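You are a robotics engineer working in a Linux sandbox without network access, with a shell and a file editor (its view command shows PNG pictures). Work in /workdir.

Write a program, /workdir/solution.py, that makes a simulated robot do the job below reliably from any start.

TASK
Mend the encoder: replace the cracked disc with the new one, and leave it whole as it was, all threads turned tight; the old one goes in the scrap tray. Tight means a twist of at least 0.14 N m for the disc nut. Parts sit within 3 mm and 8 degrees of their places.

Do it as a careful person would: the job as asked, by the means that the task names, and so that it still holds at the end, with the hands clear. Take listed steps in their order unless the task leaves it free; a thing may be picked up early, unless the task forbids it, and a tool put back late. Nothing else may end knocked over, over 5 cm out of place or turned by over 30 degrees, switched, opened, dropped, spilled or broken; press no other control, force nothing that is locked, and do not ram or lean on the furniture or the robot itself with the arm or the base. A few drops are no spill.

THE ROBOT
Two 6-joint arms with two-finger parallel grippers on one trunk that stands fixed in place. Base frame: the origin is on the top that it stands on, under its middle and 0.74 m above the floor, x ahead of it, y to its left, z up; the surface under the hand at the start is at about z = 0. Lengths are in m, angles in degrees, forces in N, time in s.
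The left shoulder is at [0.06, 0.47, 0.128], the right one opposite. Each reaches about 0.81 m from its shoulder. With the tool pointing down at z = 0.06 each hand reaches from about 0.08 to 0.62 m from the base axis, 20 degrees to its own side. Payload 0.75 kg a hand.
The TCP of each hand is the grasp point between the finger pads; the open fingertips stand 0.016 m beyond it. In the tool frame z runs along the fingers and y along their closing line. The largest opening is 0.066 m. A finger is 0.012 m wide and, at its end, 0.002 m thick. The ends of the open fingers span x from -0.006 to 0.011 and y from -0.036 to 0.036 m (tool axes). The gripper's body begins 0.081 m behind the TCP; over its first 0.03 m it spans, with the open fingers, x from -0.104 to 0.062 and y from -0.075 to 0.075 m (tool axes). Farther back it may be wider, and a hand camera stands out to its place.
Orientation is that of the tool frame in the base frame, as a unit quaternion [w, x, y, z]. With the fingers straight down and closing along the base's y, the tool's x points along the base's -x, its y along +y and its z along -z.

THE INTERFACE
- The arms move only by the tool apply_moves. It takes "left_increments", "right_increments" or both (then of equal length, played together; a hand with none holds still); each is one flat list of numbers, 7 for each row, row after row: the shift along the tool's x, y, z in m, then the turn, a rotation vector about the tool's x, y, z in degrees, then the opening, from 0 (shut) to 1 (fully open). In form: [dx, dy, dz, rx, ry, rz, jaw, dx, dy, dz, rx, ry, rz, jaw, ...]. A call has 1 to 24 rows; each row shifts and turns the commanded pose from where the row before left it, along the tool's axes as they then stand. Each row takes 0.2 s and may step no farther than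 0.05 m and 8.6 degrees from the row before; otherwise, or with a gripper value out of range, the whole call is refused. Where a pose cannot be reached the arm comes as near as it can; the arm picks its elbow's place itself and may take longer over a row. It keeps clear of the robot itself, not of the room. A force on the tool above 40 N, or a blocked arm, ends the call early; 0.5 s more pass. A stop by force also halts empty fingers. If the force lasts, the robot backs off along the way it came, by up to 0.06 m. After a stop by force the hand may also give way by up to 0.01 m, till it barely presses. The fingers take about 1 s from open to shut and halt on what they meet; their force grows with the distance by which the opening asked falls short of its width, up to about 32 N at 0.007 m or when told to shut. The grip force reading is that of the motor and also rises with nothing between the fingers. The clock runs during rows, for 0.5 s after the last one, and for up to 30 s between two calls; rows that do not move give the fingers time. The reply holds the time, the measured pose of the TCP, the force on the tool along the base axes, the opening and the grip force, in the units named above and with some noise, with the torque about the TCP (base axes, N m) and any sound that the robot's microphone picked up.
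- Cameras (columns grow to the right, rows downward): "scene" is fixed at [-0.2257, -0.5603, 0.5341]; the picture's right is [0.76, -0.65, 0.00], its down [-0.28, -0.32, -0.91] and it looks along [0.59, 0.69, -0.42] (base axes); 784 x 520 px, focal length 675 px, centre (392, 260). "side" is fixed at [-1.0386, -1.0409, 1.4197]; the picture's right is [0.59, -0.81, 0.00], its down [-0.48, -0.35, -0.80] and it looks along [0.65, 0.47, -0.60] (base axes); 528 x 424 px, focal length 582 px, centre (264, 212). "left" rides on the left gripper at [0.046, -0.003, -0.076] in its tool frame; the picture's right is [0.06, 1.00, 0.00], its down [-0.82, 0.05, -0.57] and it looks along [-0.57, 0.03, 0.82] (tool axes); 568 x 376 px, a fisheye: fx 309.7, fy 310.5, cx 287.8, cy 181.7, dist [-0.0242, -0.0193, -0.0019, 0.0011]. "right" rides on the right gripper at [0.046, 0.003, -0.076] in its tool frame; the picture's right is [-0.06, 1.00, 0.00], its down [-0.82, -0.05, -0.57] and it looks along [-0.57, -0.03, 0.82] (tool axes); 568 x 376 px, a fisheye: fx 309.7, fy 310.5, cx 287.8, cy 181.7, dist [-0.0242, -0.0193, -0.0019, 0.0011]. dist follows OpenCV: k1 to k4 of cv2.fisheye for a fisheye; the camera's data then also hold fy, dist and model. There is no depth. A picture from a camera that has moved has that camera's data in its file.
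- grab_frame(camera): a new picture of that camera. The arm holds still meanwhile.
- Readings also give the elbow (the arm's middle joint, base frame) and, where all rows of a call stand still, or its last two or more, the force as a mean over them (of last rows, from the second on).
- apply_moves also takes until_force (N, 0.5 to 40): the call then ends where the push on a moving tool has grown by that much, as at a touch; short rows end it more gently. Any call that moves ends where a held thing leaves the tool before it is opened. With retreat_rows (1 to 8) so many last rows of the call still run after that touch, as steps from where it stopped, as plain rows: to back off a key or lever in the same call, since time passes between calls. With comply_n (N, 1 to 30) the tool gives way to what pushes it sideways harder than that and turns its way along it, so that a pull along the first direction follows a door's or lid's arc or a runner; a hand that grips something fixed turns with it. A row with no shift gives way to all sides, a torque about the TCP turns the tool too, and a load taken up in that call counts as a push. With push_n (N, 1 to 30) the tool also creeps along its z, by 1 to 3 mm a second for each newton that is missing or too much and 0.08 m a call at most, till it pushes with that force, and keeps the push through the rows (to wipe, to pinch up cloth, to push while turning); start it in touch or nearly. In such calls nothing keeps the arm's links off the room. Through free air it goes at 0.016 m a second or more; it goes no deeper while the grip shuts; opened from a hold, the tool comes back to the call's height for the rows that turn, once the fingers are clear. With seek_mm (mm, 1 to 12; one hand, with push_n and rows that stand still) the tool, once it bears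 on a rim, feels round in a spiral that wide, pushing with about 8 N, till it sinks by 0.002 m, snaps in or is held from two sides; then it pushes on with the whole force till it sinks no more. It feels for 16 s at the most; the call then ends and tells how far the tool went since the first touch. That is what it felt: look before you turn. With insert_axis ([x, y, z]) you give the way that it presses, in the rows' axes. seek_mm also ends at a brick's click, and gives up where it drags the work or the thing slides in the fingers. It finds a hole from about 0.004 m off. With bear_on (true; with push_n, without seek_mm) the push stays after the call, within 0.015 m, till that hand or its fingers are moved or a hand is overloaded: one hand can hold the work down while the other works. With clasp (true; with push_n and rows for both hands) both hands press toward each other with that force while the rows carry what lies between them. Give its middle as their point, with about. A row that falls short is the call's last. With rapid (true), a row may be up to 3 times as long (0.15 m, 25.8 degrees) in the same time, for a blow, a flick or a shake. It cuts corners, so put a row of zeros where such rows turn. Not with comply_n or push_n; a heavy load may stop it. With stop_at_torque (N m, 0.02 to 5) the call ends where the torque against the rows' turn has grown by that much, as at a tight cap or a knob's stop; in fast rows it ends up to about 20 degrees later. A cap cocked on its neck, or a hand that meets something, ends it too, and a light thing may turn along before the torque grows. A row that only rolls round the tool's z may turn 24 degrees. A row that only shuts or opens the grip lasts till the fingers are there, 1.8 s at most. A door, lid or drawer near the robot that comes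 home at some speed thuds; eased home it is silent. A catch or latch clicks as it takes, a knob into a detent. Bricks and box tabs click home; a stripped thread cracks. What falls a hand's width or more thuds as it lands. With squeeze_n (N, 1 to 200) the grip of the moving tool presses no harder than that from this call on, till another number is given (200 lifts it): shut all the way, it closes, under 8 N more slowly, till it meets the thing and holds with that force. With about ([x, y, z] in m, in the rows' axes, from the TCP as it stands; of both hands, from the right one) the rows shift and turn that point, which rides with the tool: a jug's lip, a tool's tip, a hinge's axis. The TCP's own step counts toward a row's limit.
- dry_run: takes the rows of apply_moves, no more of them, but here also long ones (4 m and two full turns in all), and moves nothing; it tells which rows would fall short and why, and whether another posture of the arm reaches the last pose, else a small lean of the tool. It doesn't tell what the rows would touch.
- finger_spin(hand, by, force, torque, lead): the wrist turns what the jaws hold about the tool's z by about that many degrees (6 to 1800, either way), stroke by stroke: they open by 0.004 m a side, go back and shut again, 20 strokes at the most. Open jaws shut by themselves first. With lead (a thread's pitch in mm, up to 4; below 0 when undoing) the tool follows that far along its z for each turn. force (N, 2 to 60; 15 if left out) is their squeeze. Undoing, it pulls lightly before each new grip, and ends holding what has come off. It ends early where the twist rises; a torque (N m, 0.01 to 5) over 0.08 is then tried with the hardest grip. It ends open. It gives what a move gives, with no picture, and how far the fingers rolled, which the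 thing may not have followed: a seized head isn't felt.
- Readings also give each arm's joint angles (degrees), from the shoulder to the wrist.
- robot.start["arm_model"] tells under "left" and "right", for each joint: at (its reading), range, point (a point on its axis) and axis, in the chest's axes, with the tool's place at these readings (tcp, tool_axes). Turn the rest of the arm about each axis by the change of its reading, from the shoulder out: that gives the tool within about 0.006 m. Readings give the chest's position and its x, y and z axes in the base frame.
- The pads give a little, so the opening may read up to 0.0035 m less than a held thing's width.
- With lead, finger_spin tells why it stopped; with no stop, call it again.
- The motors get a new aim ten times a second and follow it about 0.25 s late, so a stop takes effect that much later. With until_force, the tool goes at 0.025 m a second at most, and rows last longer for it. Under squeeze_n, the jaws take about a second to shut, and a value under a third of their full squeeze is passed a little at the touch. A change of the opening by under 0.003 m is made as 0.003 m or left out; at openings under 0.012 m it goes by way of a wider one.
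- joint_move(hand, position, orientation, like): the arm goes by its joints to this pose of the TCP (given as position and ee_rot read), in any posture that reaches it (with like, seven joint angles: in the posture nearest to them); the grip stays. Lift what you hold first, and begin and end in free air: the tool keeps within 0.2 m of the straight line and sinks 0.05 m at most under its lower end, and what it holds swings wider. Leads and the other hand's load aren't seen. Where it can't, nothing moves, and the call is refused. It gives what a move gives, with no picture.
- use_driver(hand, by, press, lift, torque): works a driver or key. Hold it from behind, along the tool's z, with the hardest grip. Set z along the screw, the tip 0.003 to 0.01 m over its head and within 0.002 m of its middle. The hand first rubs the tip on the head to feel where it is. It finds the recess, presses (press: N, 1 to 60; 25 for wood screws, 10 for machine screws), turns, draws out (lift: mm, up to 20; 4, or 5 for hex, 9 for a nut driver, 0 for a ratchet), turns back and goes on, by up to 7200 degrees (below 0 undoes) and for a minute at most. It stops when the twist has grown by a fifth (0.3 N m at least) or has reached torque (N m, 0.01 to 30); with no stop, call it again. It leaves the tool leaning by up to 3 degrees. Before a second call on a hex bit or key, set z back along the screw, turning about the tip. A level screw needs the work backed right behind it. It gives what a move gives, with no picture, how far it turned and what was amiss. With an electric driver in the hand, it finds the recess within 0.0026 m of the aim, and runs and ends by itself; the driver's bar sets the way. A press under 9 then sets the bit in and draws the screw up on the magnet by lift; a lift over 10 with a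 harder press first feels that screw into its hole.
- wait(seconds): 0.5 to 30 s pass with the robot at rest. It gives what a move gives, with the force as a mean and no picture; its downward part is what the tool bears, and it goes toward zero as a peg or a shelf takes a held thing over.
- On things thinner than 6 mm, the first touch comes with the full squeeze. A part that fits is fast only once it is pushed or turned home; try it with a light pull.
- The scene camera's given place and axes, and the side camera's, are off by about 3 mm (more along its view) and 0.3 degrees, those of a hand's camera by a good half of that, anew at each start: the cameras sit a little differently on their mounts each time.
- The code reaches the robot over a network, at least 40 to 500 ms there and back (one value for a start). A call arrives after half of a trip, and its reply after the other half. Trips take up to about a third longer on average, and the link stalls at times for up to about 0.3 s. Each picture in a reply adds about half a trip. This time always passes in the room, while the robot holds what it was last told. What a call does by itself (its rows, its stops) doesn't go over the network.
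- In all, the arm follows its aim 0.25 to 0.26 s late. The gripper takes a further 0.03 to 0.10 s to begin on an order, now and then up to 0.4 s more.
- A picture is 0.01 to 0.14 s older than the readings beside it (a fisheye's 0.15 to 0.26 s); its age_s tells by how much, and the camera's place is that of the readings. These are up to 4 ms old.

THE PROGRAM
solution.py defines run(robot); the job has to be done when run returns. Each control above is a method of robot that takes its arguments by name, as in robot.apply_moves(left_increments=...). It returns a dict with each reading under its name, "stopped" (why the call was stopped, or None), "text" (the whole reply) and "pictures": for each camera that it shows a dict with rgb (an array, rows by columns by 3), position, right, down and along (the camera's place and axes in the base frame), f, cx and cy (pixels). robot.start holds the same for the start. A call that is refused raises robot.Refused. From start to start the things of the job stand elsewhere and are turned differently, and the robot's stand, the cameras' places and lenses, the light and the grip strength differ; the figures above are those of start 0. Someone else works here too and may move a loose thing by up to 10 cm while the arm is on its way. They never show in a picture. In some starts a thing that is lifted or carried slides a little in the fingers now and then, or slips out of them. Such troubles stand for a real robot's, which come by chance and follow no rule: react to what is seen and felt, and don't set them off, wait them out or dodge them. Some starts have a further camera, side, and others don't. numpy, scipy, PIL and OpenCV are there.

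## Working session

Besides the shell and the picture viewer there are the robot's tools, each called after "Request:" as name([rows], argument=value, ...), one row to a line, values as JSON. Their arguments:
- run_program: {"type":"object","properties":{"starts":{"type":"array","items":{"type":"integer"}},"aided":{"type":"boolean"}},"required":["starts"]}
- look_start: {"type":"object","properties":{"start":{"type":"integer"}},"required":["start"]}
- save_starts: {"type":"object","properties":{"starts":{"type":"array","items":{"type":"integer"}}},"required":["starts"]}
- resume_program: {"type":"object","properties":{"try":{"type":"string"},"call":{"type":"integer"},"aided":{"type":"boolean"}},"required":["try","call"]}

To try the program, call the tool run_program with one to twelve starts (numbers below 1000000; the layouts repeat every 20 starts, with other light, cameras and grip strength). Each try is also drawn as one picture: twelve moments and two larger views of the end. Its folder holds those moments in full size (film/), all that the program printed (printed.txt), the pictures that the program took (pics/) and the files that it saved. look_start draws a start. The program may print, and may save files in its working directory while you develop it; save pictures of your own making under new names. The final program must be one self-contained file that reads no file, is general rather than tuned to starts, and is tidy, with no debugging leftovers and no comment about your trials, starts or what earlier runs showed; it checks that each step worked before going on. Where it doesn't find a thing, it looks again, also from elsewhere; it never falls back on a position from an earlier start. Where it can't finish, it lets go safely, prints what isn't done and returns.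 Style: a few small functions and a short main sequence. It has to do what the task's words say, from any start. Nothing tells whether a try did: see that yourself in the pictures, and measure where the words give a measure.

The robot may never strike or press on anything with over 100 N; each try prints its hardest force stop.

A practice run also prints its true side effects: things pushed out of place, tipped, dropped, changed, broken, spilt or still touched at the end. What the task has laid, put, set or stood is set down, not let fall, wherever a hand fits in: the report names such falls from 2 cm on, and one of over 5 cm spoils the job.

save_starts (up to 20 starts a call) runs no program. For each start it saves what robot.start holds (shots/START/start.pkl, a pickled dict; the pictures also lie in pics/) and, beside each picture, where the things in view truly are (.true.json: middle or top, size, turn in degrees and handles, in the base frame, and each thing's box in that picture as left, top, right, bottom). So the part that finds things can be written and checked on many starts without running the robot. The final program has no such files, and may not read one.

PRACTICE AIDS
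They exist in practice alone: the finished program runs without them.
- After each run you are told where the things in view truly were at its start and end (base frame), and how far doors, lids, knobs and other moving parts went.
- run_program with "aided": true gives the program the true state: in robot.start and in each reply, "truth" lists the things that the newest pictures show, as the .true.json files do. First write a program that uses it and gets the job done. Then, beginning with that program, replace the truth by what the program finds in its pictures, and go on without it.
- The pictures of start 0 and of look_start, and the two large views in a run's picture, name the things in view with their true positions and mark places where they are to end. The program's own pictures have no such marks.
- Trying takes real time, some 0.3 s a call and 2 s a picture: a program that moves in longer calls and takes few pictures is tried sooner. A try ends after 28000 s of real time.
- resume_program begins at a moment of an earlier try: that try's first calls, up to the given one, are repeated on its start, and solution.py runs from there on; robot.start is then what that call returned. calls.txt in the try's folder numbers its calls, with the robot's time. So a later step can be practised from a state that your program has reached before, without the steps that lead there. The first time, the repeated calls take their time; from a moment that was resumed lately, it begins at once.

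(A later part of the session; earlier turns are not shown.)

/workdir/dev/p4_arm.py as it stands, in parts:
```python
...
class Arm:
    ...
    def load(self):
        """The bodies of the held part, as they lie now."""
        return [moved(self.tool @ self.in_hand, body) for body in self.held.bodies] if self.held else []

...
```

```bash
cd /workdir; sed -n 430,860p solution.py
```

```text
        self.read(robot.start)
        self.bench, self.mount = None, None

    def forward(self, joints, spot=(0, 0, 0)):
        """The tool's pose at these joint angles, and how a spot on it moves per degree of each."""
        link, columns = np.eye(4), []
        for point, axis, angle in zip(self.points, self.axes, joints - self.zero):
            columns.append((moved(link, point), link[:3, :3] @ axis))
            link = link @ about(point, np.r_[0, 0, 0, axis * angle])
        tool = link @ self.home
        return tool, np.radians([np.r_[np.cross(axis, moved(tool, spot) - point), axis] for point, axis in columns]).T

    def inverse(self, target, joints):
        """The joint angles for a pose, near these."""
        for _ in range(40):
            tool, slopes = self.forward(joints)
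            miss = np.r_[target[:3, 3] - tool[:3, 3], np.radians(turn_of(target @ np.linalg.inv(tool)))]
            if np.linalg.norm(miss) < 1e-6:
                break
            step = np.linalg.solve(slopes.T @ slopes + 1e-8 * np.eye(6), slopes.T @ miss)
            joints = joints + step * min(1, 15 / np.abs(step).max())
            joints[2] = max(joints[2], 5)
        return joints

    def read(self, reply):
        w, x, y, z = reply[self.hand + '_ee_rot']
        self.reading = pose(reply[self.hand + '_position'], Rotation.from_quat([x, y, z, w]).as_rotvec(degrees=True))
        self.joints = self.inverse(self.reading, np.array(reply[self.hand + '_joint angles'])[JOINTS])
        self.gap = reply[self.hand + '_finger_gap']
        self.force = np.array(reply[self.hand + '_wrist_force'])
        self.twist = np.array(reply[self.hand + '_wrist_torque']) @ self.reading[:3, 2]
        self.stopped = reply['stopped']
        self.snapped |= 'snap' in (reply.get('heard') or '')

    @property
    def tool(self):
        return self.forward(self.joints + self.bias)[0]

    @property
    def place(self):
        return self.tool[:3, 3]

    @property
    def yaw(self):
        return yaw_of(self.tool)

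    @property
    def wrist(self):
        """The angle of the last joint about the tool's z."""
        return -self.side * self.joints[5]

    def wrist_at(self, target):
        x, y, _ = target[:3, 3] - self.shoulder
        return (np.degrees(np.arctan2(y, x)) - yaw_of(target) + 180) % 360 - 180

    def reaches(self, target):
        wrist = moved(target @ np.linalg.inv(self.home), self.points[4])
        return np.linalg.norm(wrist - self.shoulder) < STRETCH

    def leaned(self, target):
        """The pose, with the tool leaning outward as far as the arm needs to get there."""
        across = np.cross(target[:3, 3] - self.shoulder, [0, 0, 1])
        for angle in range(0, 46, 3):
            out = about(target[:3, 3], np.r_[0, 0, 0, angle * across / np.linalg.norm(across)]) @ target
            if self.reaches(out):
                break
        return out

    def aim(self, target):
        """The joints' readings for a pose. The stiffer joints stay put where the others come near enough."""
        goal = self.inverse(target, self.joints + self.bias) - self.bias
        slopes = self.forward(goal + self.bias, TIPS)[1] / SLACK[:, None]
        wanted = slopes @ (goal - self.joints)
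        for moving in ([0, 4], [0, 3, 4, 5], [0, 2, 4], [0, 2, 3, 4, 5]):
            change = np.zeros(6)
            change[moving] = np.linalg.lstsq(slopes[:, moving], wanted, rcond=None)[0]
            left = wanted - slopes @ change
            if max(np.linalg.norm(left[:3]), np.linalg.norm(left[3:])) < 1:
                return self.joints + change
        return goal

    @staticmethod
    def taken_up(motion, lead):
        """The lead at which the joints will follow this motion."""
        way = np.sign(motion)
        return np.where(np.abs(motion) > 0.06, way * np.maximum(DEAD_BAND, way * lead), lead * [1, 0, 1, 1, 1, 1])

    def play(self, rows, free=True, **options):
        """Runs rows of six increments and an opening, and notes how far the command then leads."""
        frame, before = self.forward(self.joints + self.lead - SAG)[0], self.reading
        flat = [float(value) for row in rows for value in (*row[:6], np.clip(row[6] / FULL_OPENING, 0, 1))]
        self.read(self.robot.apply_moves(**{self.hand + '_increments': flat}, **options))
        for row in rows:
            frame = frame @ pose(row[:3], row[3:6])
        if 'push_n' in options:
            frame = pose(self.reading[:3, 3] - before[:3, 3]) @ frame
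        self.lead = self.inverse(frame, self.joints) - self.joints + SAG
        if 'measured one' in (self.stopped or ''):
            self.lead = SAG.copy()
        elif free or self.stopped:
            self.lead = self.lead.clip(-DEAD_BAND, DEAD_BAND)
        if self.held and self.gap < self.held.width - 0.006:
            part, self.held = self.held, None
            part.place, part.lost = self.place * [1, 1, 0], True
            raise Mishap(f'the {part.name} slipped out of the fingers')

    def drive(self, goal, speed=0.04, rest=2, **options):
        """One straight move toward these joint readings, with the dead bands taken up first."""
        lead = self.taken_up(goal - self.joints, self.lead)
        now, taut, end = (self.forward(q - SAG)[0] for q in (self.joints + self.lead, self.joints + lead, goal + lead))
        frames = [now] + path(taut, end, speed)
        if np.linalg.norm((taut - now)[:3, 3]) > 0.04:
            frames.insert(1, pose((now + taut)[:3, 3] / 2, turn_of(taut)))
        changes = [np.linalg.inv(a) @ b for a, b in zip(frames, frames[1:])] + [np.eye(4)] * rest
        rows = [[*change[:3, 3], *turn_of(change), self.opening] for change in changes]
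        for first in range(0, len(rows), 24):
            self.play(rows[first:first + 24], **options)
            if self.stopped:
                break

    def shift(self, target, **options):
        self.drive(self.aim(target), **options)

    def dip(self, depth):
        """Lowers the tool by the shoulder alone: straight down at the shaft, which is as high as the shoulder."""
        self.drive(self.joints - np.eye(6)[1] * depth / self.forward(self.joints)[1][2, 1], speed=0.003, free=False)

    def miss(self, target):
        """How far the fingertips are from a pose: across, in height, and in angle."""
        off = moved(self.tool, TIPS) - moved(target, TIPS)
        return np.hypot(*off[:2]), abs(off[2]), np.linalg.norm(turn_of(target @ np.linalg.inv(self.tool)))

    def go(self, target, across=0.002, height=0.003, angle=2.2, tries=5, **options):
        """Moves until the tool reads to be at the pose."""
        for _ in range(tries):
            if np.all(np.less(self.miss(target), (across, height, angle))):
                return True
            self.shift(target, **options)
            if self.stopped:
                return False
        return np.all(np.less(self.miss(target), (across, height, angle)))

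    def travel(self, target, **limits):
        """Goes to a pose, over the top of the servo unless it is near."""
        if self.miss(target)[0] > 0.03 or self.miss(target)[2] > 25:
            if self.place[2] < SAFE_HEIGHT:
                self.rise(SAFE_HEIGHT - self.place[2], rest=0)
            if abs(self.wrist_at(target) - self.wrist) > 100:
                self.roll(self.wrist_at(target))
            if target[2, 3] < SAFE_HEIGHT:
                self.shift(self.leaned(pose((0, 0, SAFE_HEIGHT - target[2, 3])) @ target), rest=0)
        self.go(self.leaned(target), **limits)

    def rest(self):
        self.travel(upright((0.25, 0.33 * self.side, 0.28)), **ROUGHLY)

    def rise(self, height, **options):
        self.shift(self.leaned(pose((0, 0, height)) @ self.tool), **options)

    def roll(self, to, advance=0.0, pace=24, **options):
        """Rolls the last joint to this angle about the pads' middle, advancing by so much for each turn."""
        angle = to - self.wrist
        count = int(np.clip(np.ceil(abs(angle) / pace), 1, 24))
        step = about(np.array([PAD, 0, 0]), np.array([0, 0, advance / 360, 0, 0, 1]) * angle / count)
        self.play([[*step[:3, 3], *turn_of(step), self.opening]] * count, **options)

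    def hold(self, rows, **options):
        self.play([[0, 0, 0, 0, 0, 0, self.opening]] * rows, **options)

    def jaws(self, opening, **options):
        self.opening = opening
        self.hold(1, **options)

    def picture(self):
        return self.robot.grab_frame(camera=self.hand)['pictures'][self.hand]

    def calibrate(self, shots):
        """Learns the bench's colour and the camera's place on the hand."""
        pictures = [picture for picture, _ in shots]
        mounts = [np.linalg.inv(self.forward(joints)[0]) @ camera_pose(picture) for picture, joints in shots]
        self.bench = bench_colour(pictures)
        self.mount = pose(*np.median([(mount[:3, 3], turn_of(mount)) for mount in mounts], axis=0))
        self.correct_mount(dict(pictures[0], rgb=np.max([picture['rgb'] for picture in pictures], axis=0)))

    def correct_mount(self, picture):
        """Shifts the camera's place on the hand until the fingertips are where a picture has them."""
        view = View(picture, self.bench, np.eye(4), self.mount, self.gap)
        view.fingers[:] = 0
        tip = FINGERTIP + [0, self.gap / 2, 0]
        tips = [Edge(tip * [1, side, 1], (-1, 0, 0), 0.15, noise=1.0, closed=False) for side in (1, -1)]
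        seen, _ = search(view, tips, np.eye(4), shifts(0.006, 0.0005))
        seen, agree = fit(view, tips, seen, [0.002, 0.002, 0.002, 0, 0, 0], (4, 3, 2))
        if min(agree) > 0.6:
            self.mount = np.linalg.inv(seen) @ self.mount

    def view(self, picture, joints):
        return View(picture, self.bench, self.forward(joints + self.bias)[0], self.mount, self.gap)

    def look(self):
        return self.view(self.picture(), self.joints)

    def anchor(self, view, joints, seen, true):
        """Sets the bias so that what the view has seen at one pose lies at its true one."""
        view.set_tool(true @ np.linalg.inv(seen) @ view.tool)
        self.bias = self.inverse(view.tool, joints + self.bias) - joints

    def load(self):
        """The bodies of the held part, as they lie now."""
        return [moved(self.tool @ self.in_hand, body) for body in self.held.bodies] if self.held else []

    def holds_well(self):
        return tilt_of(self.in_hand) > 180 - ASKEW and self.in_hand[2, 3] < self.held.grip + SLID

    def underside(self):
        return (self.tool @ self.in_hand)[:3, 3]

    def holding_at(self, place, yaw):
        """The tool's pose that has the held part upright at this place."""
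        return pose(place, (0, 0, yaw)) @ np.linalg.inv(self.in_hand)

    def settle(self):
        """Lets the tool sink until it bears lightly on something."""
        still = 0
        for _ in range(12):
            before = self.place[2]
            self.hold(5, push_n=3)
            still = still + 1 if before - self.place[2] < 0.001 else 0
            if still > (0 if self.force[2] > FELT else 2):
                break
        self.hold(3, push_n=1)

    def wiggle(self):
        """Turns the tool to and fro under a light push, which frees a part that binds."""
        home = self.wrist
        for angle in (20, -20, 0):
            self.roll(home + angle, pace=5, push_n=3)
        self.settle()

    def is_stopped(self, depth):
        """Whether something keeps the tool from going this far down, or up. It feels in small steps."""
        start, way = self.place[2], np.sign(depth)
        for _ in range(16):
            before = self.place[2]
            self.dip(0.0025 * way)
            if (start - self.place[2]) / depth > 1:
                return False
            if self.force[2] * way > FELT and abs(before - self.place[2]) < 0.001:
                break
        return True


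# ---------------------------------------------------------------- finding things

SERVO_SPREAD = [0.004] * 3 + [2] * 3
SERVO_PIVOT = (0, 0, 0.13)
GRIPPER_BODY = [(x, y, -0.081) for x in np.linspace(-0.104, 0.062, 8) for y in np.linspace(-0.075, 0.075, 7)]
KNUCKLES = [(0, -0.045, 0), (0, 0.045, 0)]
FIRST_LOOKS = [(0.29, 0.13), (0.19, 0.13), (0.09, 0.13), (0, 0.22)]  # with y toward the hand's own side
FURTHER_LOOKS = [(0.14, 0.03), (0.24, 0.03), (0.14, 0.23), (0.24, 0.23)]


def on_map(layer, points):
    return map_coordinates(layer, np.moveaxis((points - MAP[0, 0])[..., :2] / CELL, -1, 0), order=1, mode='nearest')


def depth_in(mask):
    """How far each cell lies inside a mask."""
    return cv2.distanceTransform(mask.astype(np.uint8), cv2.DIST_L2, 5) * CELL


def blue_patches(view):
    """The size and the middle of each patch that may be the fitted cover."""
    *tints, seen = view.from_above(0.135)
    count, labels = cv2.connectedComponents((seen & (is_blue(*tints) > 0.5)).astype(np.uint8))
    patches = [MAP[labels == k] for k in range(1, count)]
    return [(len(cells), cells.mean(axis=0)) for cells in patches if len(cells) * CELL ** 2 > 0.001]


def fit_servo(view, guesses, cover_on):
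    """The servo's pose near one of some expected ones, or None if the picture bears none out."""
    marks, angles = servo_marks(cover_on), range(-8, 9, 2)
    tilts = np.array([about(moved(guesses[0], SERVO_PIVOT), np.r_[0, 0, 0, a, b, 0]) for a in angles for b in angles])
    found = sorted((search(view, marks[:2], guess, tilts, 3) for guess in guesses), key=lambda pair: -pair[1])
    frames = [guesses[0]] + [frame for frame, _ in found[:2]]
    fits = [fit(view, marks, frame, SERVO_SPREAD, (8, 5, 3), SERVO_PIVOT) for frame in frames]
    frame, agree = fit(view, marks, max(fits, key=lambda pair: sum(pair[1]))[0], SERVO_SPREAD, (3, 2), SERVO_PIVOT)
    return frame if agree[0] > 0.75 and max(agree[1:3]) > 0.7 else None


def find_servo(view, guess):
    """The pose of a covered servo that stands about here and is turned in any way, or None."""
    top = servo_marks(True)[3:]
    frame, _ = search(view, top, pose(guess), shifts(0.04, 0.004), 4)
    frame, _ = fit(view, top, frame, [0.01] * 3 + [0] * 3, (10, 6, 3))
    return fit_servo(view, [frame @ pose(turn=(0, 0, yaw)) for yaw in range(-90, 90, 5)], True)


def sight(view, part, behind):
    """The places where a view shows something of this part's size and tint lying on the bench or in a tray."""
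    *tints, seen = view.from_above(part.height / 2, behind)
    beyond = np.hypot(*np.mgrid[-45:46, -45:46]) * CELL - part.radius
    inner, outer = np.float32(beyond < 0), np.float32((beyond > 0.006) & (beyond < 0.016 + part.height / 4))

    def total(layer, kernel):
        return cv2.filter2D(np.float32(layer * seen), -1, kernel, borderType=cv2.BORDER_CONSTANT)

    tint = part.tint(*tints)
    score = (total(tint, inner) / (total(1, inner) + 1)
             - total(np.maximum(tint, 1 - is_ground(*tints)), outer) / (total(1, outer) + 1))
    score *= (total(1, inner) > 0.6 * inner.sum()) & (total(1, outer) > 0.3 * outer.sum())
    peaks = (score > 0.55) & (score == cv2.dilate(score, np.ones((21, 21))))
    return MAP[peaks][np.argsort(-score[peaks])]


def measure(view, part, frame, spread, reach=0.008, lower=0.003):
    """A part's pose near an expected one, or None if the picture doesn't bear it out."""
    frame, _ = search(view, part.marks, frame, shifts(reach, 0.001, np.arange(-lower, 0.004, 0.003)))
    frame, agree = fit(view, part.marks, frame, spread, (4, 3, 2), (0, 0, part.height / 2))
    return frame if agree[0] > 0.7 or np.mean(agree) > 0.8 else None


def spot(view, part, places):
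    """A part's pose at the first of these places where the picture bears it out, or None."""
    frames = (measure(view, part, pose(place), [0.004, 0.004, 0.006, 1, 1, 0]) for place in places)
    return next((frame for frame in frames if frame is not None), None)


class Bench:
    """The two arms, and what their cameras have shown of the bench. The worker is the arm nearer the servo."""

    def __init__(self, robot):
        self.arms = [Arm(robot, 'right'), Arm(robot, 'left')]
        self.cover, self.nut = make_cover(), make_nut()
        self.old, self.new = make_disc('cracked disc', is_copper, True), make_disc('new disc', is_steel, False)
        self.parts = [self.cover, self.nut, self.old, self.new]
        self.servo = self.worker = self.clearance = None
        self.bare, self.red, self.barred = np.zeros((3, *MAP.shape[:2]), bool)

    def use(self, arm):
        """Makes room for an arm."""
        for other in self.arms:
            if other is not arm:
                other.rest()
        return arm

    def peer(self, arm, place):
        """A picture from over a place, and the joint angles that go with it. A hand with a load stays low."""
        self.use(arm).travel(upright((*place[:2], SAFE_HEIGHT if arm.held else 0.27)), **ROUGHLY)
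        return arm.picture(), arm.joints

    def survey(self):
        """Finds the servo with each hand, and learns where the bench is clear."""
        views = []
        for arm in self.arms:
            shots = [self.peer(arm, (x, y * arm.side)) for x, y in FIRST_LOOKS]
            arm.calibrate(shots)
            further = [(x, y * arm.side) for x, y in FURTHER_LOOKS]
            while not self.first_fix(arm, shots):
                if not further:
                    raise Trouble('the servo was not found')
                shots.append(self.peer(arm, further.pop(0)))
            views += [arm.view(*shot) for shot in shots]
        self.draw_maps(views)
        self.worker = self.nearest(self.servo[:3, 3])
        self.hunt(self.new, views)

    def first_fix(self, arm, shots):
        """Sets an arm's bias by the servo, if a shot shows it. The first arm to see it fixes its place."""
        views = [(arm.view(*shot), shot[1]) for shot in shots]
        patches = [(size, guess, *view) for view in views for size, guess in blue_patches(view[0])]
        for _, guess, view, joints in sorted(patches, key=lambda patch: -patch[0]):
            seen = find_servo(view, guess)
            if seen is None:
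                continue
            if self.servo is None:
                level = about(view.tool[:3, 3], np.r_[0, 0, 0, np.degrees(np.cross(seen[:3, 2], [0, 0, 1]))]) @ seen
                self.servo = pose(level[:3, 3] * [1, 1, 0], turn_of(level) * [0, 0, 1])
            if seen[:3, 0] @ self.servo[:3, 0] < 0:
                seen = seen @ pose(turn=(0, 0, 180))
            arm.anchor(view, joints, seen, self.servo)
            return True
        return False

    def draw_maps(self, views):
        """Maps the bare bench, the red tray, and how far each cell is from what the gripper's body could meet."""
        taken = np.zeros_like(self.bare)
        for view in views:
            *tints, seen = view.from_above(0, self.servo_bodies())
            self.bare |= seen & (is_bench(*tints) > 0.5)
            self.red |= seen & (is_red(*tints) > 0.5)
            taken |= seen & (is_ground(*tints) < 0.5)
        tall = depth_in(depth_in(~taken) < 0.005) > 0.04
        self.barred = depth_in(~tall) < 0.04
        tall = cv2.dilate(tall.astype(np.uint8), np.ones((1, 41))) > 0
        to_servo, to_trunk = apart(MAP, self.axis(0)) - 0.04, apart(MAP, 0) - 0.05
        self.clearance = np.min([to_servo, to_trunk, depth_in(~tall) - depth_in(tall)], axis=0)

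    def nearest(self, place):
        return min(self.arms, key=lambda arm: apart(arm.shoulder, place))

    def room(self, places, yaw, lean=0):
        """How well a hand that is low at these places clears what stands round them."""
        places, turned = np.asarray(places)[..., None, :], upright((0, 0, 0), yaw, lean)
        room = on_map(self.clearance, places + moved(turned, GRIPPER_BODY)).min(axis=-1)
        if not (self.cover.fitted or self.cover.lost):
            beside = apart(places + moved(turned, KNUCKLES), self.cover.place).min(axis=-1) - self.cover.radius
            room = np.minimum(room, np.where(apart(places, self.cover.place)[..., 0] > self.cover.radius, beside, 1))
        return np.minimum(room, 0.004 if lean else 0.03) - 1e-4 * (abs(yaw) + lean)

    def stance(self, arm, place, leans=(0, 15, 30)):
        """The yaw and the lean that suit a hand best at a place on the bench."""
        def merit(stance):
            tool = upright(np.add(place, [0, 0, 0.02]), *stance)
            return arm.reaches(tool) and abs(arm.wrist_at(tool)) < 150, self.room(place, *stance)

        return max(((yaw, lean) for yaw in range(-180, 180, 15) for lean in leans), key=merit)

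    def inspect(self, place, arm=None):
        """Looks at a place from above, and brings the maps up to date there. Gives the view."""
        arm = arm or self.nearest(place)
        view = arm.view(*self.peer(arm, np.add(place, [0.025 if arm.held else -0.02, 0, 0])))
        *tints, seen = view.from_above(0, self.servo_bodies() + arm.load())
        near = seen & (apart(MAP, place) < 0.05)
        self.bare[near] = is_bench(*tints)[near] > 0.5
        self.red[seen] = is_red(*tints)[seen] > 0.5
        return view

    @staticmethod
    def stands(near):
        """Places to look at, from the nearest on."""
        places = [(x, y, 0) for x in (0, 0.1, 0.2, 0.3) for y in (-0.3, -0.18, -0.06, 0.06, 0.18, 0.3)]
```

```bash
cd /workdir; sed -n 860,1270p solution.py
```

```text
        places = [(x, y, 0) for x in (0, 0.1, 0.2, 0.3) for y in (-0.3, -0.18, -0.06, 0.06, 0.18, 0.3)]
        return [near] + sorted((p for p in places if apart(p, 0) > 0.11), key=lambda p: apart(p, near))

    def free_place(self, arms):
        """A bare place near the servo which these arms reach with ease."""
        depth = depth_in(self.bare & ~self.barred)
        places = MAP[::4, ::4][depth[::4, ::4] > 0.035]
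        places = np.array([p for p in places if all(arm.reaches(upright(p + [0, 0, 0.035])) for arm in arms)])
        if not len(places):
            raise Trouble('no place on the bench is free')
        merit = np.max([self.room(places, yaw) for yaw in range(-90, 91, 15)], axis=0)
        merit += np.minimum(on_map(depth, places), 0.06) / 2
        merit -= 0.05 * apart(places, self.axis(0)) + 0.3 * np.maximum(np.abs(places[:, 0] - 0.15) - 0.12, 0)
        for arm in arms:
            merit -= 0.2 * np.maximum(np.abs(apart(places, arm.shoulder) - 0.37) - 0.08, 0)
        for part in self.parts:
            if not part.fitted and not any(arm.held is part for arm in arms):
                merit -= 0.5 * np.maximum(0.08 + part.radius - apart(places, part.place), 0)
        return places[merit.argmax()]

    def scrap_depth(self):
        """How far each cell lies inside the red tray."""
        red = depth_in(depth_in(~self.red) < 0.012) > 0.012
        tray = np.zeros(red.shape, np.uint8)
        outlines = cv2.findContours(red.astype(np.uint8), cv2.RETR_EXTERNAL, cv2.CHAIN_APPROX_SIMPLE)[0]
        for outline in sorted(outlines, key=cv2.contourArea)[-1:]:
            cv2.fillConvexPoly(tray, cv2.convexHull(outline), 1)
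        return depth_in(tray)

    def scrap_place(self, arm=None):
        """The middle of the scrap tray, which is looked for unless enough of it is mapped."""
        reddest = MAP[np.unravel_index(self.scrap_depth().argmax(), self.red.shape)]
        for stand in self.stands(reddest if self.red.any() else self.axis(0)):
            depth = self.scrap_depth()
            if depth.max() > 0.04:
                return MAP[depth > depth.max() - 0.003].mean(axis=0) + [0, 0, 0.004]
            if arm is None or self.nearest(stand) is arm:
                self.inspect(stand, arm)
        raise Trouble('the scrap tray was not found')

    def hunt(self, part, views=()):
        """Looks for a part, first in these views, then where it was last and farther and farther from there."""
        if part.place is not None and apart(part.place, self.axis(0)) < 0.04 and self.is_on_servo(part):
            return
        for view in chain(views, map(self.inspect, self.stands(self.axis(0) if part.place is None else part.place))):
            places = sight(view, part, self.servo_bodies())
            frame = spot(view, part, [place for place in places if on_map(self.clearance, place[None]) > 0.01])
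            if frame is not None:
                part.place, part.lost = frame[:3, 3] * [1, 1, 0], False
                return
        raise Trouble(f'the {part.name} was not found')

    def is_on_servo(self, part):
        """Looks whether a lost part has fallen onto the shaft, and notes its height if so."""
        self.use(self.worker).travel(upright(self.axis(SAFE_HEIGHT)), **ROUGHLY)
        frame = spot(self.worker.look(), part, [self.axis(part.seat), self.axis(part.mouth)])
        if frame is not None and apart(frame[:3, 3], self.axis(0)) < 0.006:
            part.fitted, part.lost, part.level = True, False, np.clip(frame[2, 3], part.seat, part.mouth)
        return part.fitted

    def fix(self, arm):
        """Looks at the servo, if need be from aside, and corrects the arm's bias by it. Gives the view."""
        stand = arm.tool
        for aside in (0, 0.07, -0.07, 0.1, -0.1):
            if aside:
                arm.travel(upright(self.axis(SAFE_HEIGHT) + [-0.025, aside * arm.side, 0]), **ROUGHLY)
            view = arm.look()
            clear, view.blind = view.blind, view.masked(arm.load(), 5)
            top = servo_marks(self.cover.fitted)[-1 if self.cover.fitted else 0]
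            shifted, _ = search(view, [top], self.servo, shifts(0.02, 0.002, (-0.008, 0, 0.008)), 3)
            seen = fit_servo(view, [self.servo, shifted], self.cover.fitted)
            if seen is not None:
                arm.anchor(view, arm.joints, seen, self.servo)
                view.blind = clear
                if aside:
                    arm.travel(stand, speed=0.015)
                return view
        raise Trouble('the servo could not be made out')

    def servo_bodies(self):
        top = drum(0.028, 0.1, 0.146 if self.cover.fitted else 0.125)
        return [moved(self.servo, body) for body in (PLATE, block(0.03, 0.03, 0, 0.1), top)]

    def axis(self, height):
        """The point of the servo's axis at this height."""
        return moved(self.servo, (0, 0, height))


# ---------------------------------------------------------------- handling parts

def grip_pose(part, place, stance=(0, 0), above=0.0):
    """The tool's pose for gripping a part at a place, with this yaw and lean, or so far short of it."""
    return upright(np.add(place, [0, 0, part.grip - 0.01]), *stance) @ pose((-PAD, 0, -0.01 - above))


def clear_of(part):
    """How far over its grip pose the hand has to be for the fingertips to be clear of a part."""
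    return part.height + 0.024 - part.grip


def open_for(arm, part):
    arm.held, opening = None, min(part.width + 0.016, FULL_OPENING)
    if arm.opening != opening:
        arm.jaws(opening)


def grip(arm, part, place, stance=(0, 0), across=0.0012):
    """Lowers the open fingers round a part and shuts them."""
    arm.go(grip_pose(part, place, stance), across, 0.002, speed=0.015)
    in_hand = np.linalg.inv(arm.tool) @ pose(place, (0, 0, arm.yaw))
    arm.jaws(0, squeeze_n=part.squeeze)
    if abs(arm.gap - part.width) > 0.002:
        release(arm, part)
        raise Mishap(f'the fingers missed the {part.name}')
    in_hand[1, 3] = 0
    arm.held, arm.in_hand = part, in_hand


def release(arm, part):
    open_for(arm, part)
    arm.rise(clear_of(part) + 0.015, speed=0.015)


def pick_up(bench, arm, part):
    """Picks a part up from the bench, looking at it twice on the way down."""
    stance = bench.stance(arm, part.place)
    open_for(bench.use(arm), part)
    arm.travel(grip_pose(part, part.place, stance, clear_of(part) + 0.06), **ROUGHLY)
    view, part.lost = arm.look(), True
    places = [place for place in sight(view, part, bench.servo_bodies()) if apart(place, part.place) < 0.03]
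    frame = spot(view, part, places + [part.place])
    if frame is not None:
        arm.go(grip_pose(part, frame[:3, 3], stance, clear_of(part) + 0.003))
        frame = measure(arm.look(), part, frame, [0.003, 0.003, 0.004, 1, 1, 0], 0.004)
    if frame is None:
        raise Mishap(f'the {part.name} is not where it was')
    part.place = frame[:3, 3]
    grip(arm, part, part.place, stance)
    part.lost = False
    arm.rise(0.03, speed=0.015)


def set_down(bench, arm, choose):
    """Stands the held part at the place that choose gives, once a look has borne the choice out."""
    part, place = arm.held, choose()
    for _ in range(6):
        bench.inspect(place, arm)
        seen, place = place, choose()
        if apart(seen, place) > 0.025:
            continue
        yaw, _ = bench.stance(arm, place, [0])
        arm.travel(arm.holding_at(place + [0, 0, 0.02], yaw), across=0.004, height=0.005)
        if not arm.stopped:
            arm.settle()
        if arm.underside()[2] < place[2] + 0.018:
            part.place = arm.underside()
            return release(arm, part)
        bench.barred |= apart(MAP, place) < 0.04
        arm.rise(0.05)
    raise Trouble(f'there is nowhere to put the {part.name}')


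def put_aside(bench, arm, arms):
    set_down(bench, arm, lambda: bench.free_place(arms))


def grip_fitted(bench, part):
    """Grips a part on the servo, looking at the servo twice on the way down."""
    arm, place = bench.use(bench.worker), bench.axis(part.level)
    open_for(arm, part)
    over = grip_pose(part, place, above=max(clear_of(part), SHAFT_TOP + 0.026 - part.level - part.grip))
    arm.travel(pose((0, 0, 0.015)) @ over, **ROUGHLY)
    bench.fix(arm)
    arm.go(over)
    bench.fix(arm)
    grip(arm, part, place)


def turn_nut(bench, to, **options):
    """One stroke of the wrist, which follows the thread."""
    arm, start = bench.worker, bench.worker.wrist
    arm.roll(to, PITCH, **options)
    bench.nut.level -= (arm.wrist - start) / 360 * PITCH


def regrip_nut(bench, at):
    """Lets go of the nut and takes it again with the wrist rolled back."""
    arm, nut = bench.worker, bench.nut
    arm.drive(arm.joints, rest=0)
    open_for(arm, nut)
    arm.roll(at)
    grip(arm, nut, bench.axis(nut.level), (arm.yaw, 0), 0.002)


def unscrew(bench):
    """Turns the nut back stroke by stroke until it follows a light pull."""
    arm, nut = bench.worker, bench.nut
    for _ in range(12):
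        turn_nut(bench, -ROLL_LIMIT)
        if nut.level > nut.seat + 0.0048 and not arm.is_stopped(-0.004):
            return
        regrip_nut(bench, ROLL_LIMIT)
    raise Trouble('the nut does not come off')


def take_off(bench, part):
    arm = bench.worker
    grip_fitted(bench, part)
    home = arm.wrist
    if part is bench.nut:
        unscrew(bench)
    part.fitted, part.place = False, bench.axis(0)
    arm.rise(SHAFT_TOP + 0.025 - arm.underside()[2], speed=0.008)
    if part is bench.nut:
        arm.roll(home)


def fetch(bench, arm, part):
    """Gets a part well into an arm's fingers, by way of the other arm if this one doesn't reach it."""
    for _ in range(8):
        holder = next((other for other in bench.arms if other.held is part), None)
        if holder is arm and arm.holds_well():
            return
        if holder:
            put_aside(bench, holder, [holder, arm])
            pick_up(bench, arm, part)
        elif part.fitted:
            take_off(bench, part)
        elif part.lost:
            bench.hunt(part)
        else:
            pick_up(bench, arm if apart(arm.shoulder, part.place) < 0.55 else bench.nearest(part.place), part)
    raise Trouble(f'the {part.name} could not be gripped well')


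def line_up(bench, offset):
    """Brings the held part over the shaft, just short of where it meets the servo."""
    arm, part = bench.worker, bench.worker.held
    gripped, height = arm.in_hand, part.mouth + 0.005
    arm.travel(arm.holding_at(bench.axis(SHAFT_TOP + 0.018), 0), across=0.004, height=0.004)
    for _ in range(5):
        view = bench.fix(arm)
        frame = measure(view, part, view.tool @ gripped, [0.003, 0.001, 0.003, 0, 2, 0], 0.004, 0.009)
        if frame is not None:
            arm.in_hand = np.linalg.inv(view.tool) @ frame
        if frame is None or not arm.holds_well():
            put_aside(bench, arm, [arm])
            raise Mishap(f'the {part.name} has moved in the fingers')
        target = arm.holding_at(bench.axis(height) + [offset, 0, 0], 0)
        if np.all(np.less(arm.miss(target), (0.0009, 0.003, 2.5))):
            break
        arm.go(target, 0.0007, 0.0022, tries=6, speed=0.01)


def put_on(bench, part, is_on):
    """Lowers a part onto the servo, a little to either side in turn, until is_on says that it is on."""
    arm = bench.worker
    fetch(bench, arm, part)
    for offset in (0, 0, 0.0015, -0.0015):
        line_up(bench, offset)
        arm.is_stopped(arm.underside()[2] - part.mouth + 0.005)
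        if is_on(bench, part):
            part.fitted = True
            return
        arm.rise(SHAFT_TOP + 0.015 - arm.underside()[2], speed=0.008)
    raise Trouble(f'the {part.name} does not go on')


def slides_home(bench, part):
    """Presses the held part lightly toward its seat, and tells whether it got there."""
    arm = bench.worker
    for press in (arm.settle, arm.wiggle, arm.wiggle):
        press()
        if arm.underside()[2] < part.seat + 0.0035:
            return True
    return False


def takes_thread(bench, nut):
    """Gives the held nut a first turn, and tells whether it then withstands a light pull."""
    arm, home = bench.worker, bench.worker.wrist
    nut.level = SHAFT_TOP - 0.0025
    turn_nut(bench, ROLL_LIMIT, pace=14, stop_at_torque=0.08)
    if arm.is_stopped(-0.003):
        return True
    arm.rise(0.01)
    arm.roll(home)
    return False


def tighten(arm, idle):
    """Turns on in small steps while the twist rises. Gives the most that it has come to."""
    twists = [0, 0, 0]
    while len(twists) < 20 and arm.wrist < ROLL_LIMIT + 5 and np.mean(twists[-3:]) < 1.35 * TIGHT:
        arm.roll(arm.wrist + 3, pace=1.5)
        twists.append(-arm.twist - idle)
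        if len(twists) > 6 and np.mean(twists[-3:]) < 0.04:
            break
    return np.convolve(twists, np.ones(3) / 3, 'valid').max()


# ---------------------------------------------------------------- the job

def park(bench, part):
    fetch(bench, bench.worker, part)
    put_aside(bench, bench.worker, [bench.worker])


def scrap(bench, part):
    """Stands a part in the scrap tray, and checks that it is there."""
    arm = bench.nearest(bench.scrap_place())
    fetch(bench, arm, part)
    set_down(bench, arm, lambda: bench.scrap_place(arm))
    places = sight(bench.inspect(part.place), part, bench.servo_bodies())
    if not np.any(on_map(bench.scrap_depth(), places) > 0.012):
        part.lost = True
        raise Mishap(f'the {part.name} is not seen in the scrap tray')


def seat(bench, part):
    """Slides a part down onto its seat, and checks that it lies there."""
    arm, home = bench.worker, bench.axis(part.seat)
    if not part.fitted:
        put_on(bench, part, slides_home)
        release(arm, part)
    frame = measure(bench.fix(arm), part, pose(home), [0.003, 0.003, 0.004, 2, 2, 0], 0.003)
    if frame is None or np.linalg.norm(frame[:3, 3] - home) > 0.004 or tilt_of(frame) > 6:
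        arm.rise(0.01)
        raise Mishap(f'the {part.name} is not seen on its seat')


def screw_on(bench, nut):
    """Turns the nut down stroke by stroke until its twist, less the wrist's own, says that it is tight."""
    arm = bench.worker
    if nut.fitted:
        grip_fitted(bench, nut)
    else:
        put_on(bench, nut, takes_thread)
    idle = [0.05]
    for _ in range(12):
        regrip_nut(bench, -ROLL_LIMIT)
        turn_nut(bench, ROLL_LIMIT, pace=14, stop_at_torque=0.06)
        if not arm.stopped:
            idle.append(-arm.twist)
        elif tighten(arm, np.median(idle)) > 1.15 * TIGHT:
            arm.drive(arm.joints, rest=0)
            return release(arm, nut)
    raise Trouble('the nut does not get tight')


def snap_on(bench, cover):
    """Seats the cover and presses on its top until it is heard to snap."""
    arm = bench.worker
    arm.snapped = False
    seat(bench, cover)
    arm.jaws(0.02)
    top = upright(bench.axis(cover.seat + cover.height + TIPS[2])) @ pose((-PAD, 0, 0))
    arm.go(pose((0, 0, 0.006)) @ top)
    arm.settle()
    for force in (16, 22, 28):
        if not arm.snapped:
            arm.hold(10, push_n=force)
    arm.hold(8, push_n=1)
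    arm.rise(0.04)
    if not arm.snapped:
        raise Trouble('the cover was not heard to snap')


def attempt(step, *arguments):
    """Does a step, and does it again after a mishap."""
    for tries_left in range(4, -1, -1):
        try:
            return step(*arguments)
        except Mishap as mishap:
            if not tries_left:
                raise
            print(f'Once more, as {mishap}.')


def let_go(bench, arm):
    """Frees a hand: what it holds stays on the servo if it is fitted, and else is put down."""
    with suppress(Trouble):
        if arm.held and not arm.held.fitted:
            put_aside(bench, arm, [arm])
    with suppress(Trouble):
        if arm.held and not arm.held.fitted:
            arm.settle()
    if arm.held:
        release(arm, arm.held)


def run(robot):
    bench = Bench(robot)
    steps = [('finding the servo and the new disc', Bench.survey),
             ('taking the cover off', park, bench.cover),
             ('taking the nut off', park, bench.nut),
             ('scrapping the cracked disc', scrap, bench.old),
             ('fitting the new disc', seat, bench.new),
             ('tightening the nut', screw_on, bench.nut),
             ('closing the cover', snap_on, bench.cover)]
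    try:
        while steps:
            attempt(steps[0][1], bench, *steps[0][2:])
            steps.pop(0)
        print('The encoder is mended.')
    except (Trouble, robot.Refused) as trouble:
        print(f'Stopped, as {trouble}. Not done: ' + ', '.join(step[0] for step in steps) + '.')
    for arm in bench.arms:
        with suppress(robot.Refused):
            let_go(bench, arm)
            arm.rest()
```

View /workdir/runs/038_start1220/film.png

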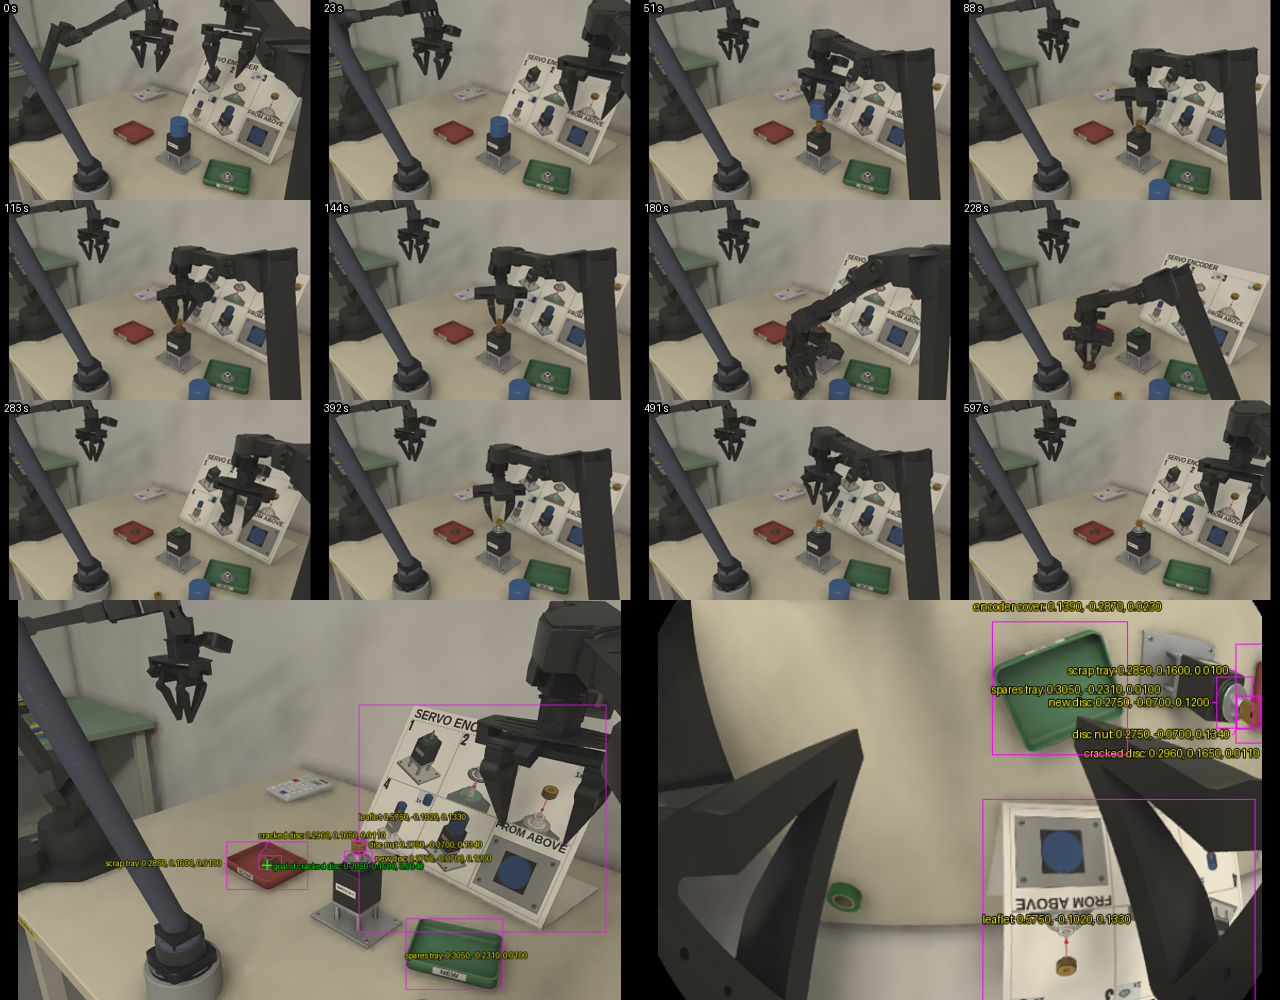

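```bash
cd /workdir; cat dev/calls.py; cat dev/build.sh; head -c 1500 runs/038_start1220/calls.txt; echo; tail -n 45 runs/038_start1220/calls.txt | cut -c1-220; ls runs/038_start1220/pics | tail -30 | grep png
```

```text
import sys,pickle,numpy as np
np.set_printoptions(suppress=True,precision=1,linewidth=250,sign=' ',floatmode='fixed')
D=pickle.load(open(f'/workdir/runs/{sys.argv[1]}/dev.pkl','rb')); a,b=int(sys.argv[2]),int(sys.argv[3])
for n,(name,kw,r) in enumerate(D['calls'],1):
    if a<=n<=b and name=='apply_moves':
        h='right' if 'right_increments' in kw else 'left'; rows=np.reshape(kw[h+'_increments'],(-1,7))
        print(n,h[0],f"{r['clock']:6.1f}",len(rows),'cmd',rows[:,:3].sum(0)*1000,rows[:,3:6].sum(0),f'{rows[-1,6]*66:.0f}','pos',np.array(r[h+'_position'])*1000,'F',np.array(r[h+'_wrist_force']),'T',[f'{t:.2f}' for t in r[h+'_wrist_torque']][2],f"gap {r[h+'_finger_gap']*1000:.1f} q6 {r[h+'_joint angles'][6]}",{k:v for k,v in kw.items() if 'incr' not in k},(r['stopped'] or '')[:20])
    elif a<=n<=b: print(n,name)
#!/bin/bash
# build.sh [experiment file] : practice build with the logging wrapper;  build.sh final : the tidy program
cd /workdir/dev
parts=$(ls p[1-9]_*.py)
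cat $parts > /tmp/lib.py
if [ "$1" = final ]; then cat $parts | grep -v -E '^\s*(say|note|keep)\(' > ../solution.py; else cat $parts $1 devwrap.py > ../solution.py; fi
python3 -m py_compile ../solution.py && wc -l ../solution.py
[ "$1" = final ] && grep -n -E 'say\(|note\(|keep\(|true\(|\.number|DEV' ../solution.py
true
1 3.0 s apply_moves
2 5.2 s apply_moves
3 5.3 s grab_frame
4 7.5 s apply_moves
5 7.6 s grab_frame
6 9.9 s apply_moves
7 10.0 s grab_frame
8 12.4 s apply_moves
9 12.5 s grab_frame
10 16.1 s apply_moves
11 17.5 s apply_moves
12 20.3 s apply_moves
13 20.4 s grab_frame
14 22.7 s apply_moves
15 22.8 s grab_frame
16 25.0 s apply_moves
17 25.1 s grab_frame
18 27.6 s apply_moves
19 27.7 s grab_frame
20 31.6 s apply_moves
21 33.0 s apply_moves
22 35.8 s apply_moves
23 37.2 s apply_moves
24 37.3 s grab_frame
25 39.3 s apply_moves
26 40.7 s apply_moves
27 40.8 s grab_frame
28 43.2 s apply_moves
29 44.6 s apply_moves
30 46.0 s apply_moves
31 47.4 s apply_moves
32 50.6 s apply_moves
33 51.8 s apply_moves
34 54.4 s apply_moves
35 54.5 s grab_frame
36 57.2 s apply_moves
37 58.8 s apply_moves
38 60.4 s apply_moves
39 62.0 s apply_moves
40 63.6 s apply_moves
41 65.2 s apply_moves
42 66.4 s apply_moves
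43 67.4 s apply_moves
44 69.8 s apply_moves
45 71.6 s apply_moves
46 73.4 s apply_moves
47 75.6 s apply_moves
48 77.4 s apply_moves
49 77.5 s grab_frame
50 79.5 s apply_moves
51 79.6 s grab_frame
52 81.9 s apply_moves
53 83.1 s apply_moves
54 85.7 s apply_moves
55 86.7 s apply_moves
56 87.7 s apply_moves
57 91.1 s apply_moves
58 92.3 s apply_moves
59 95.7 s apply_moves
60 96.7 s apply_moves
61 97.7 s apply_moves
62 101.1 s apply_moves
63 102.5 s apply_moves
64 103.9 s apply_moves
65 105.3 s apply_moves
66 106.5 s apply_moves
67 109.9 s apply_moves
68 110.9 s apply_moves
69 111.9 s apply_moves
70
311 529.7 s grab_frame
312 532.0 s apply_moves
313 532.0 s grab_frame
314 533.4 s apply_moves
315 535.8 s apply_moves
316 535.8 s grab_frame
317 537.1 s apply_moves
318 539.8 s apply_moves
319 539.9 s grab_frame
320 543.1 s apply_moves
321 543.2 s grab_frame
322 544.5 s apply_moves
323 546.5 s apply_moves
324 546.6 s grab_frame
325 550.6 s apply_moves
326 550.7 s grab_frame
327 552.1 s apply_moves
328 554.7 s apply_moves
329 554.8 s grab_frame
330 557.5 s apply_moves
331 557.6 s grab_frame
332 561.2 s apply_moves
333 561.3 s grab_frame
334 565.3 s apply_moves
335 565.4 s grab_frame
336 566.7 s apply_moves
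337 569.3 s apply_moves
338 569.4 s grab_frame
339 571.2 s apply_moves
340 572.8 s apply_moves
341 574.4 s apply_moves
342 576.0 s apply_moves
343 577.6 s apply_moves
344 579.2 s apply_moves
345 580.8 s apply_moves
346 582.4 s apply_moves
347 584.0 s apply_moves
348 585.6 s apply_moves
349 587.2 s apply_moves
350 588.8 s apply_moves
351 590.0 s apply_moves
352 591.0 s apply_moves
353 593.4 s apply_moves
354 594.9 s apply_moves
355 597.1 s apply_moves
341_right.png
345_right.png
353_right.png
356_right.png
358_right.png
361_right.png
364_right.png
366_right.png
370_right.png
372_right.png
375_right.png
377_right.png
379_right.png
381_right.png
384_right.png
```

```bash
cd /workdir; cat dev/mont.py; python3 - <<'E'
import glob,cv2,numpy as np,json
fs=sorted(glob.glob('runs/038_start1220/pics/*_right.png'))[-18:]
ims=[]
for f in fs:
    im=cv2.imread(f); j=json.load(open(f.replace('.png','.json')))
    cv2.putText(im,f.split('/')[-1][:3]+' '+str(np.round(j['position'],3)),(5,20),0,0.6,(0,255,255),2); ims.append(im)
cv2.imwrite('/tmp/m1.png',np.vstack([np.hstack(ims[i:i+3]) for i in range(0,9,3)]))
cv2.imwrite('/tmp/m2.png',np.vstack([np.hstack(ims[i:i+3]) for i in range(9,18,3)]))
E
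grep -n grab_frame runs/038_start1220/calls.txt | tail -20
```

```text
import sys
from PIL import Image, ImageDraw
# usage: mont.py out cols scale [crop l,t,r,b|-] files...
out, cols, sc, crop = sys.argv[1], int(sys.argv[2]), float(sys.argv[3]), sys.argv[4]
ims=[]
for f in sys.argv[5:]:
    im=Image.open(f).convert('RGB')
    if crop!='-': im=im.crop(tuple(int(v) for v in crop.split(',')))
    im=im.resize((int(im.width*sc),int(im.height*sc)),Image.LANCZOS)
    ImageDraw.Draw(im).text((3,3),'/'.join(f.split('/')[-3:]).replace('/pics',''),fill=(255,255,0))
    ims.append(im)
w=max(i.width for i in ims);h=max(i.height for i in ims)
W=Image.new('RGB',(w*cols,h*((len(ims)+cols-1)//cols)))
for k,i in enumerate(ims): W.paste(i,((k%cols)*w,(k//cols)*h))
W.save(out)
226:226 365.2 s grab_frame
228:228 367.0 s grab_frame
286:286 495.1 s grab_frame
288:288 497.4 s grab_frame
295:295 508.9 s grab_frame
297:297 511.6 s grab_frame
301:301 516.1 s grab_frame
308:308 524.9 s grab_frame
311:311 529.7 s grab_frame
313:313 532.0 s grab_frame
316:316 535.8 s grab_frame
319:319 539.9 s grab_frame
321:321 543.2 s grab_frame
324:324 546.6 s grab_frame
326:326 550.7 s grab_frame
329:329 554.8 s grab_frame
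331:331 557.6 s grab_frame
333:333 561.3 s grab_frame
335:335 565.4 s grab_frame
338:338 569.4 s grab_frame
```

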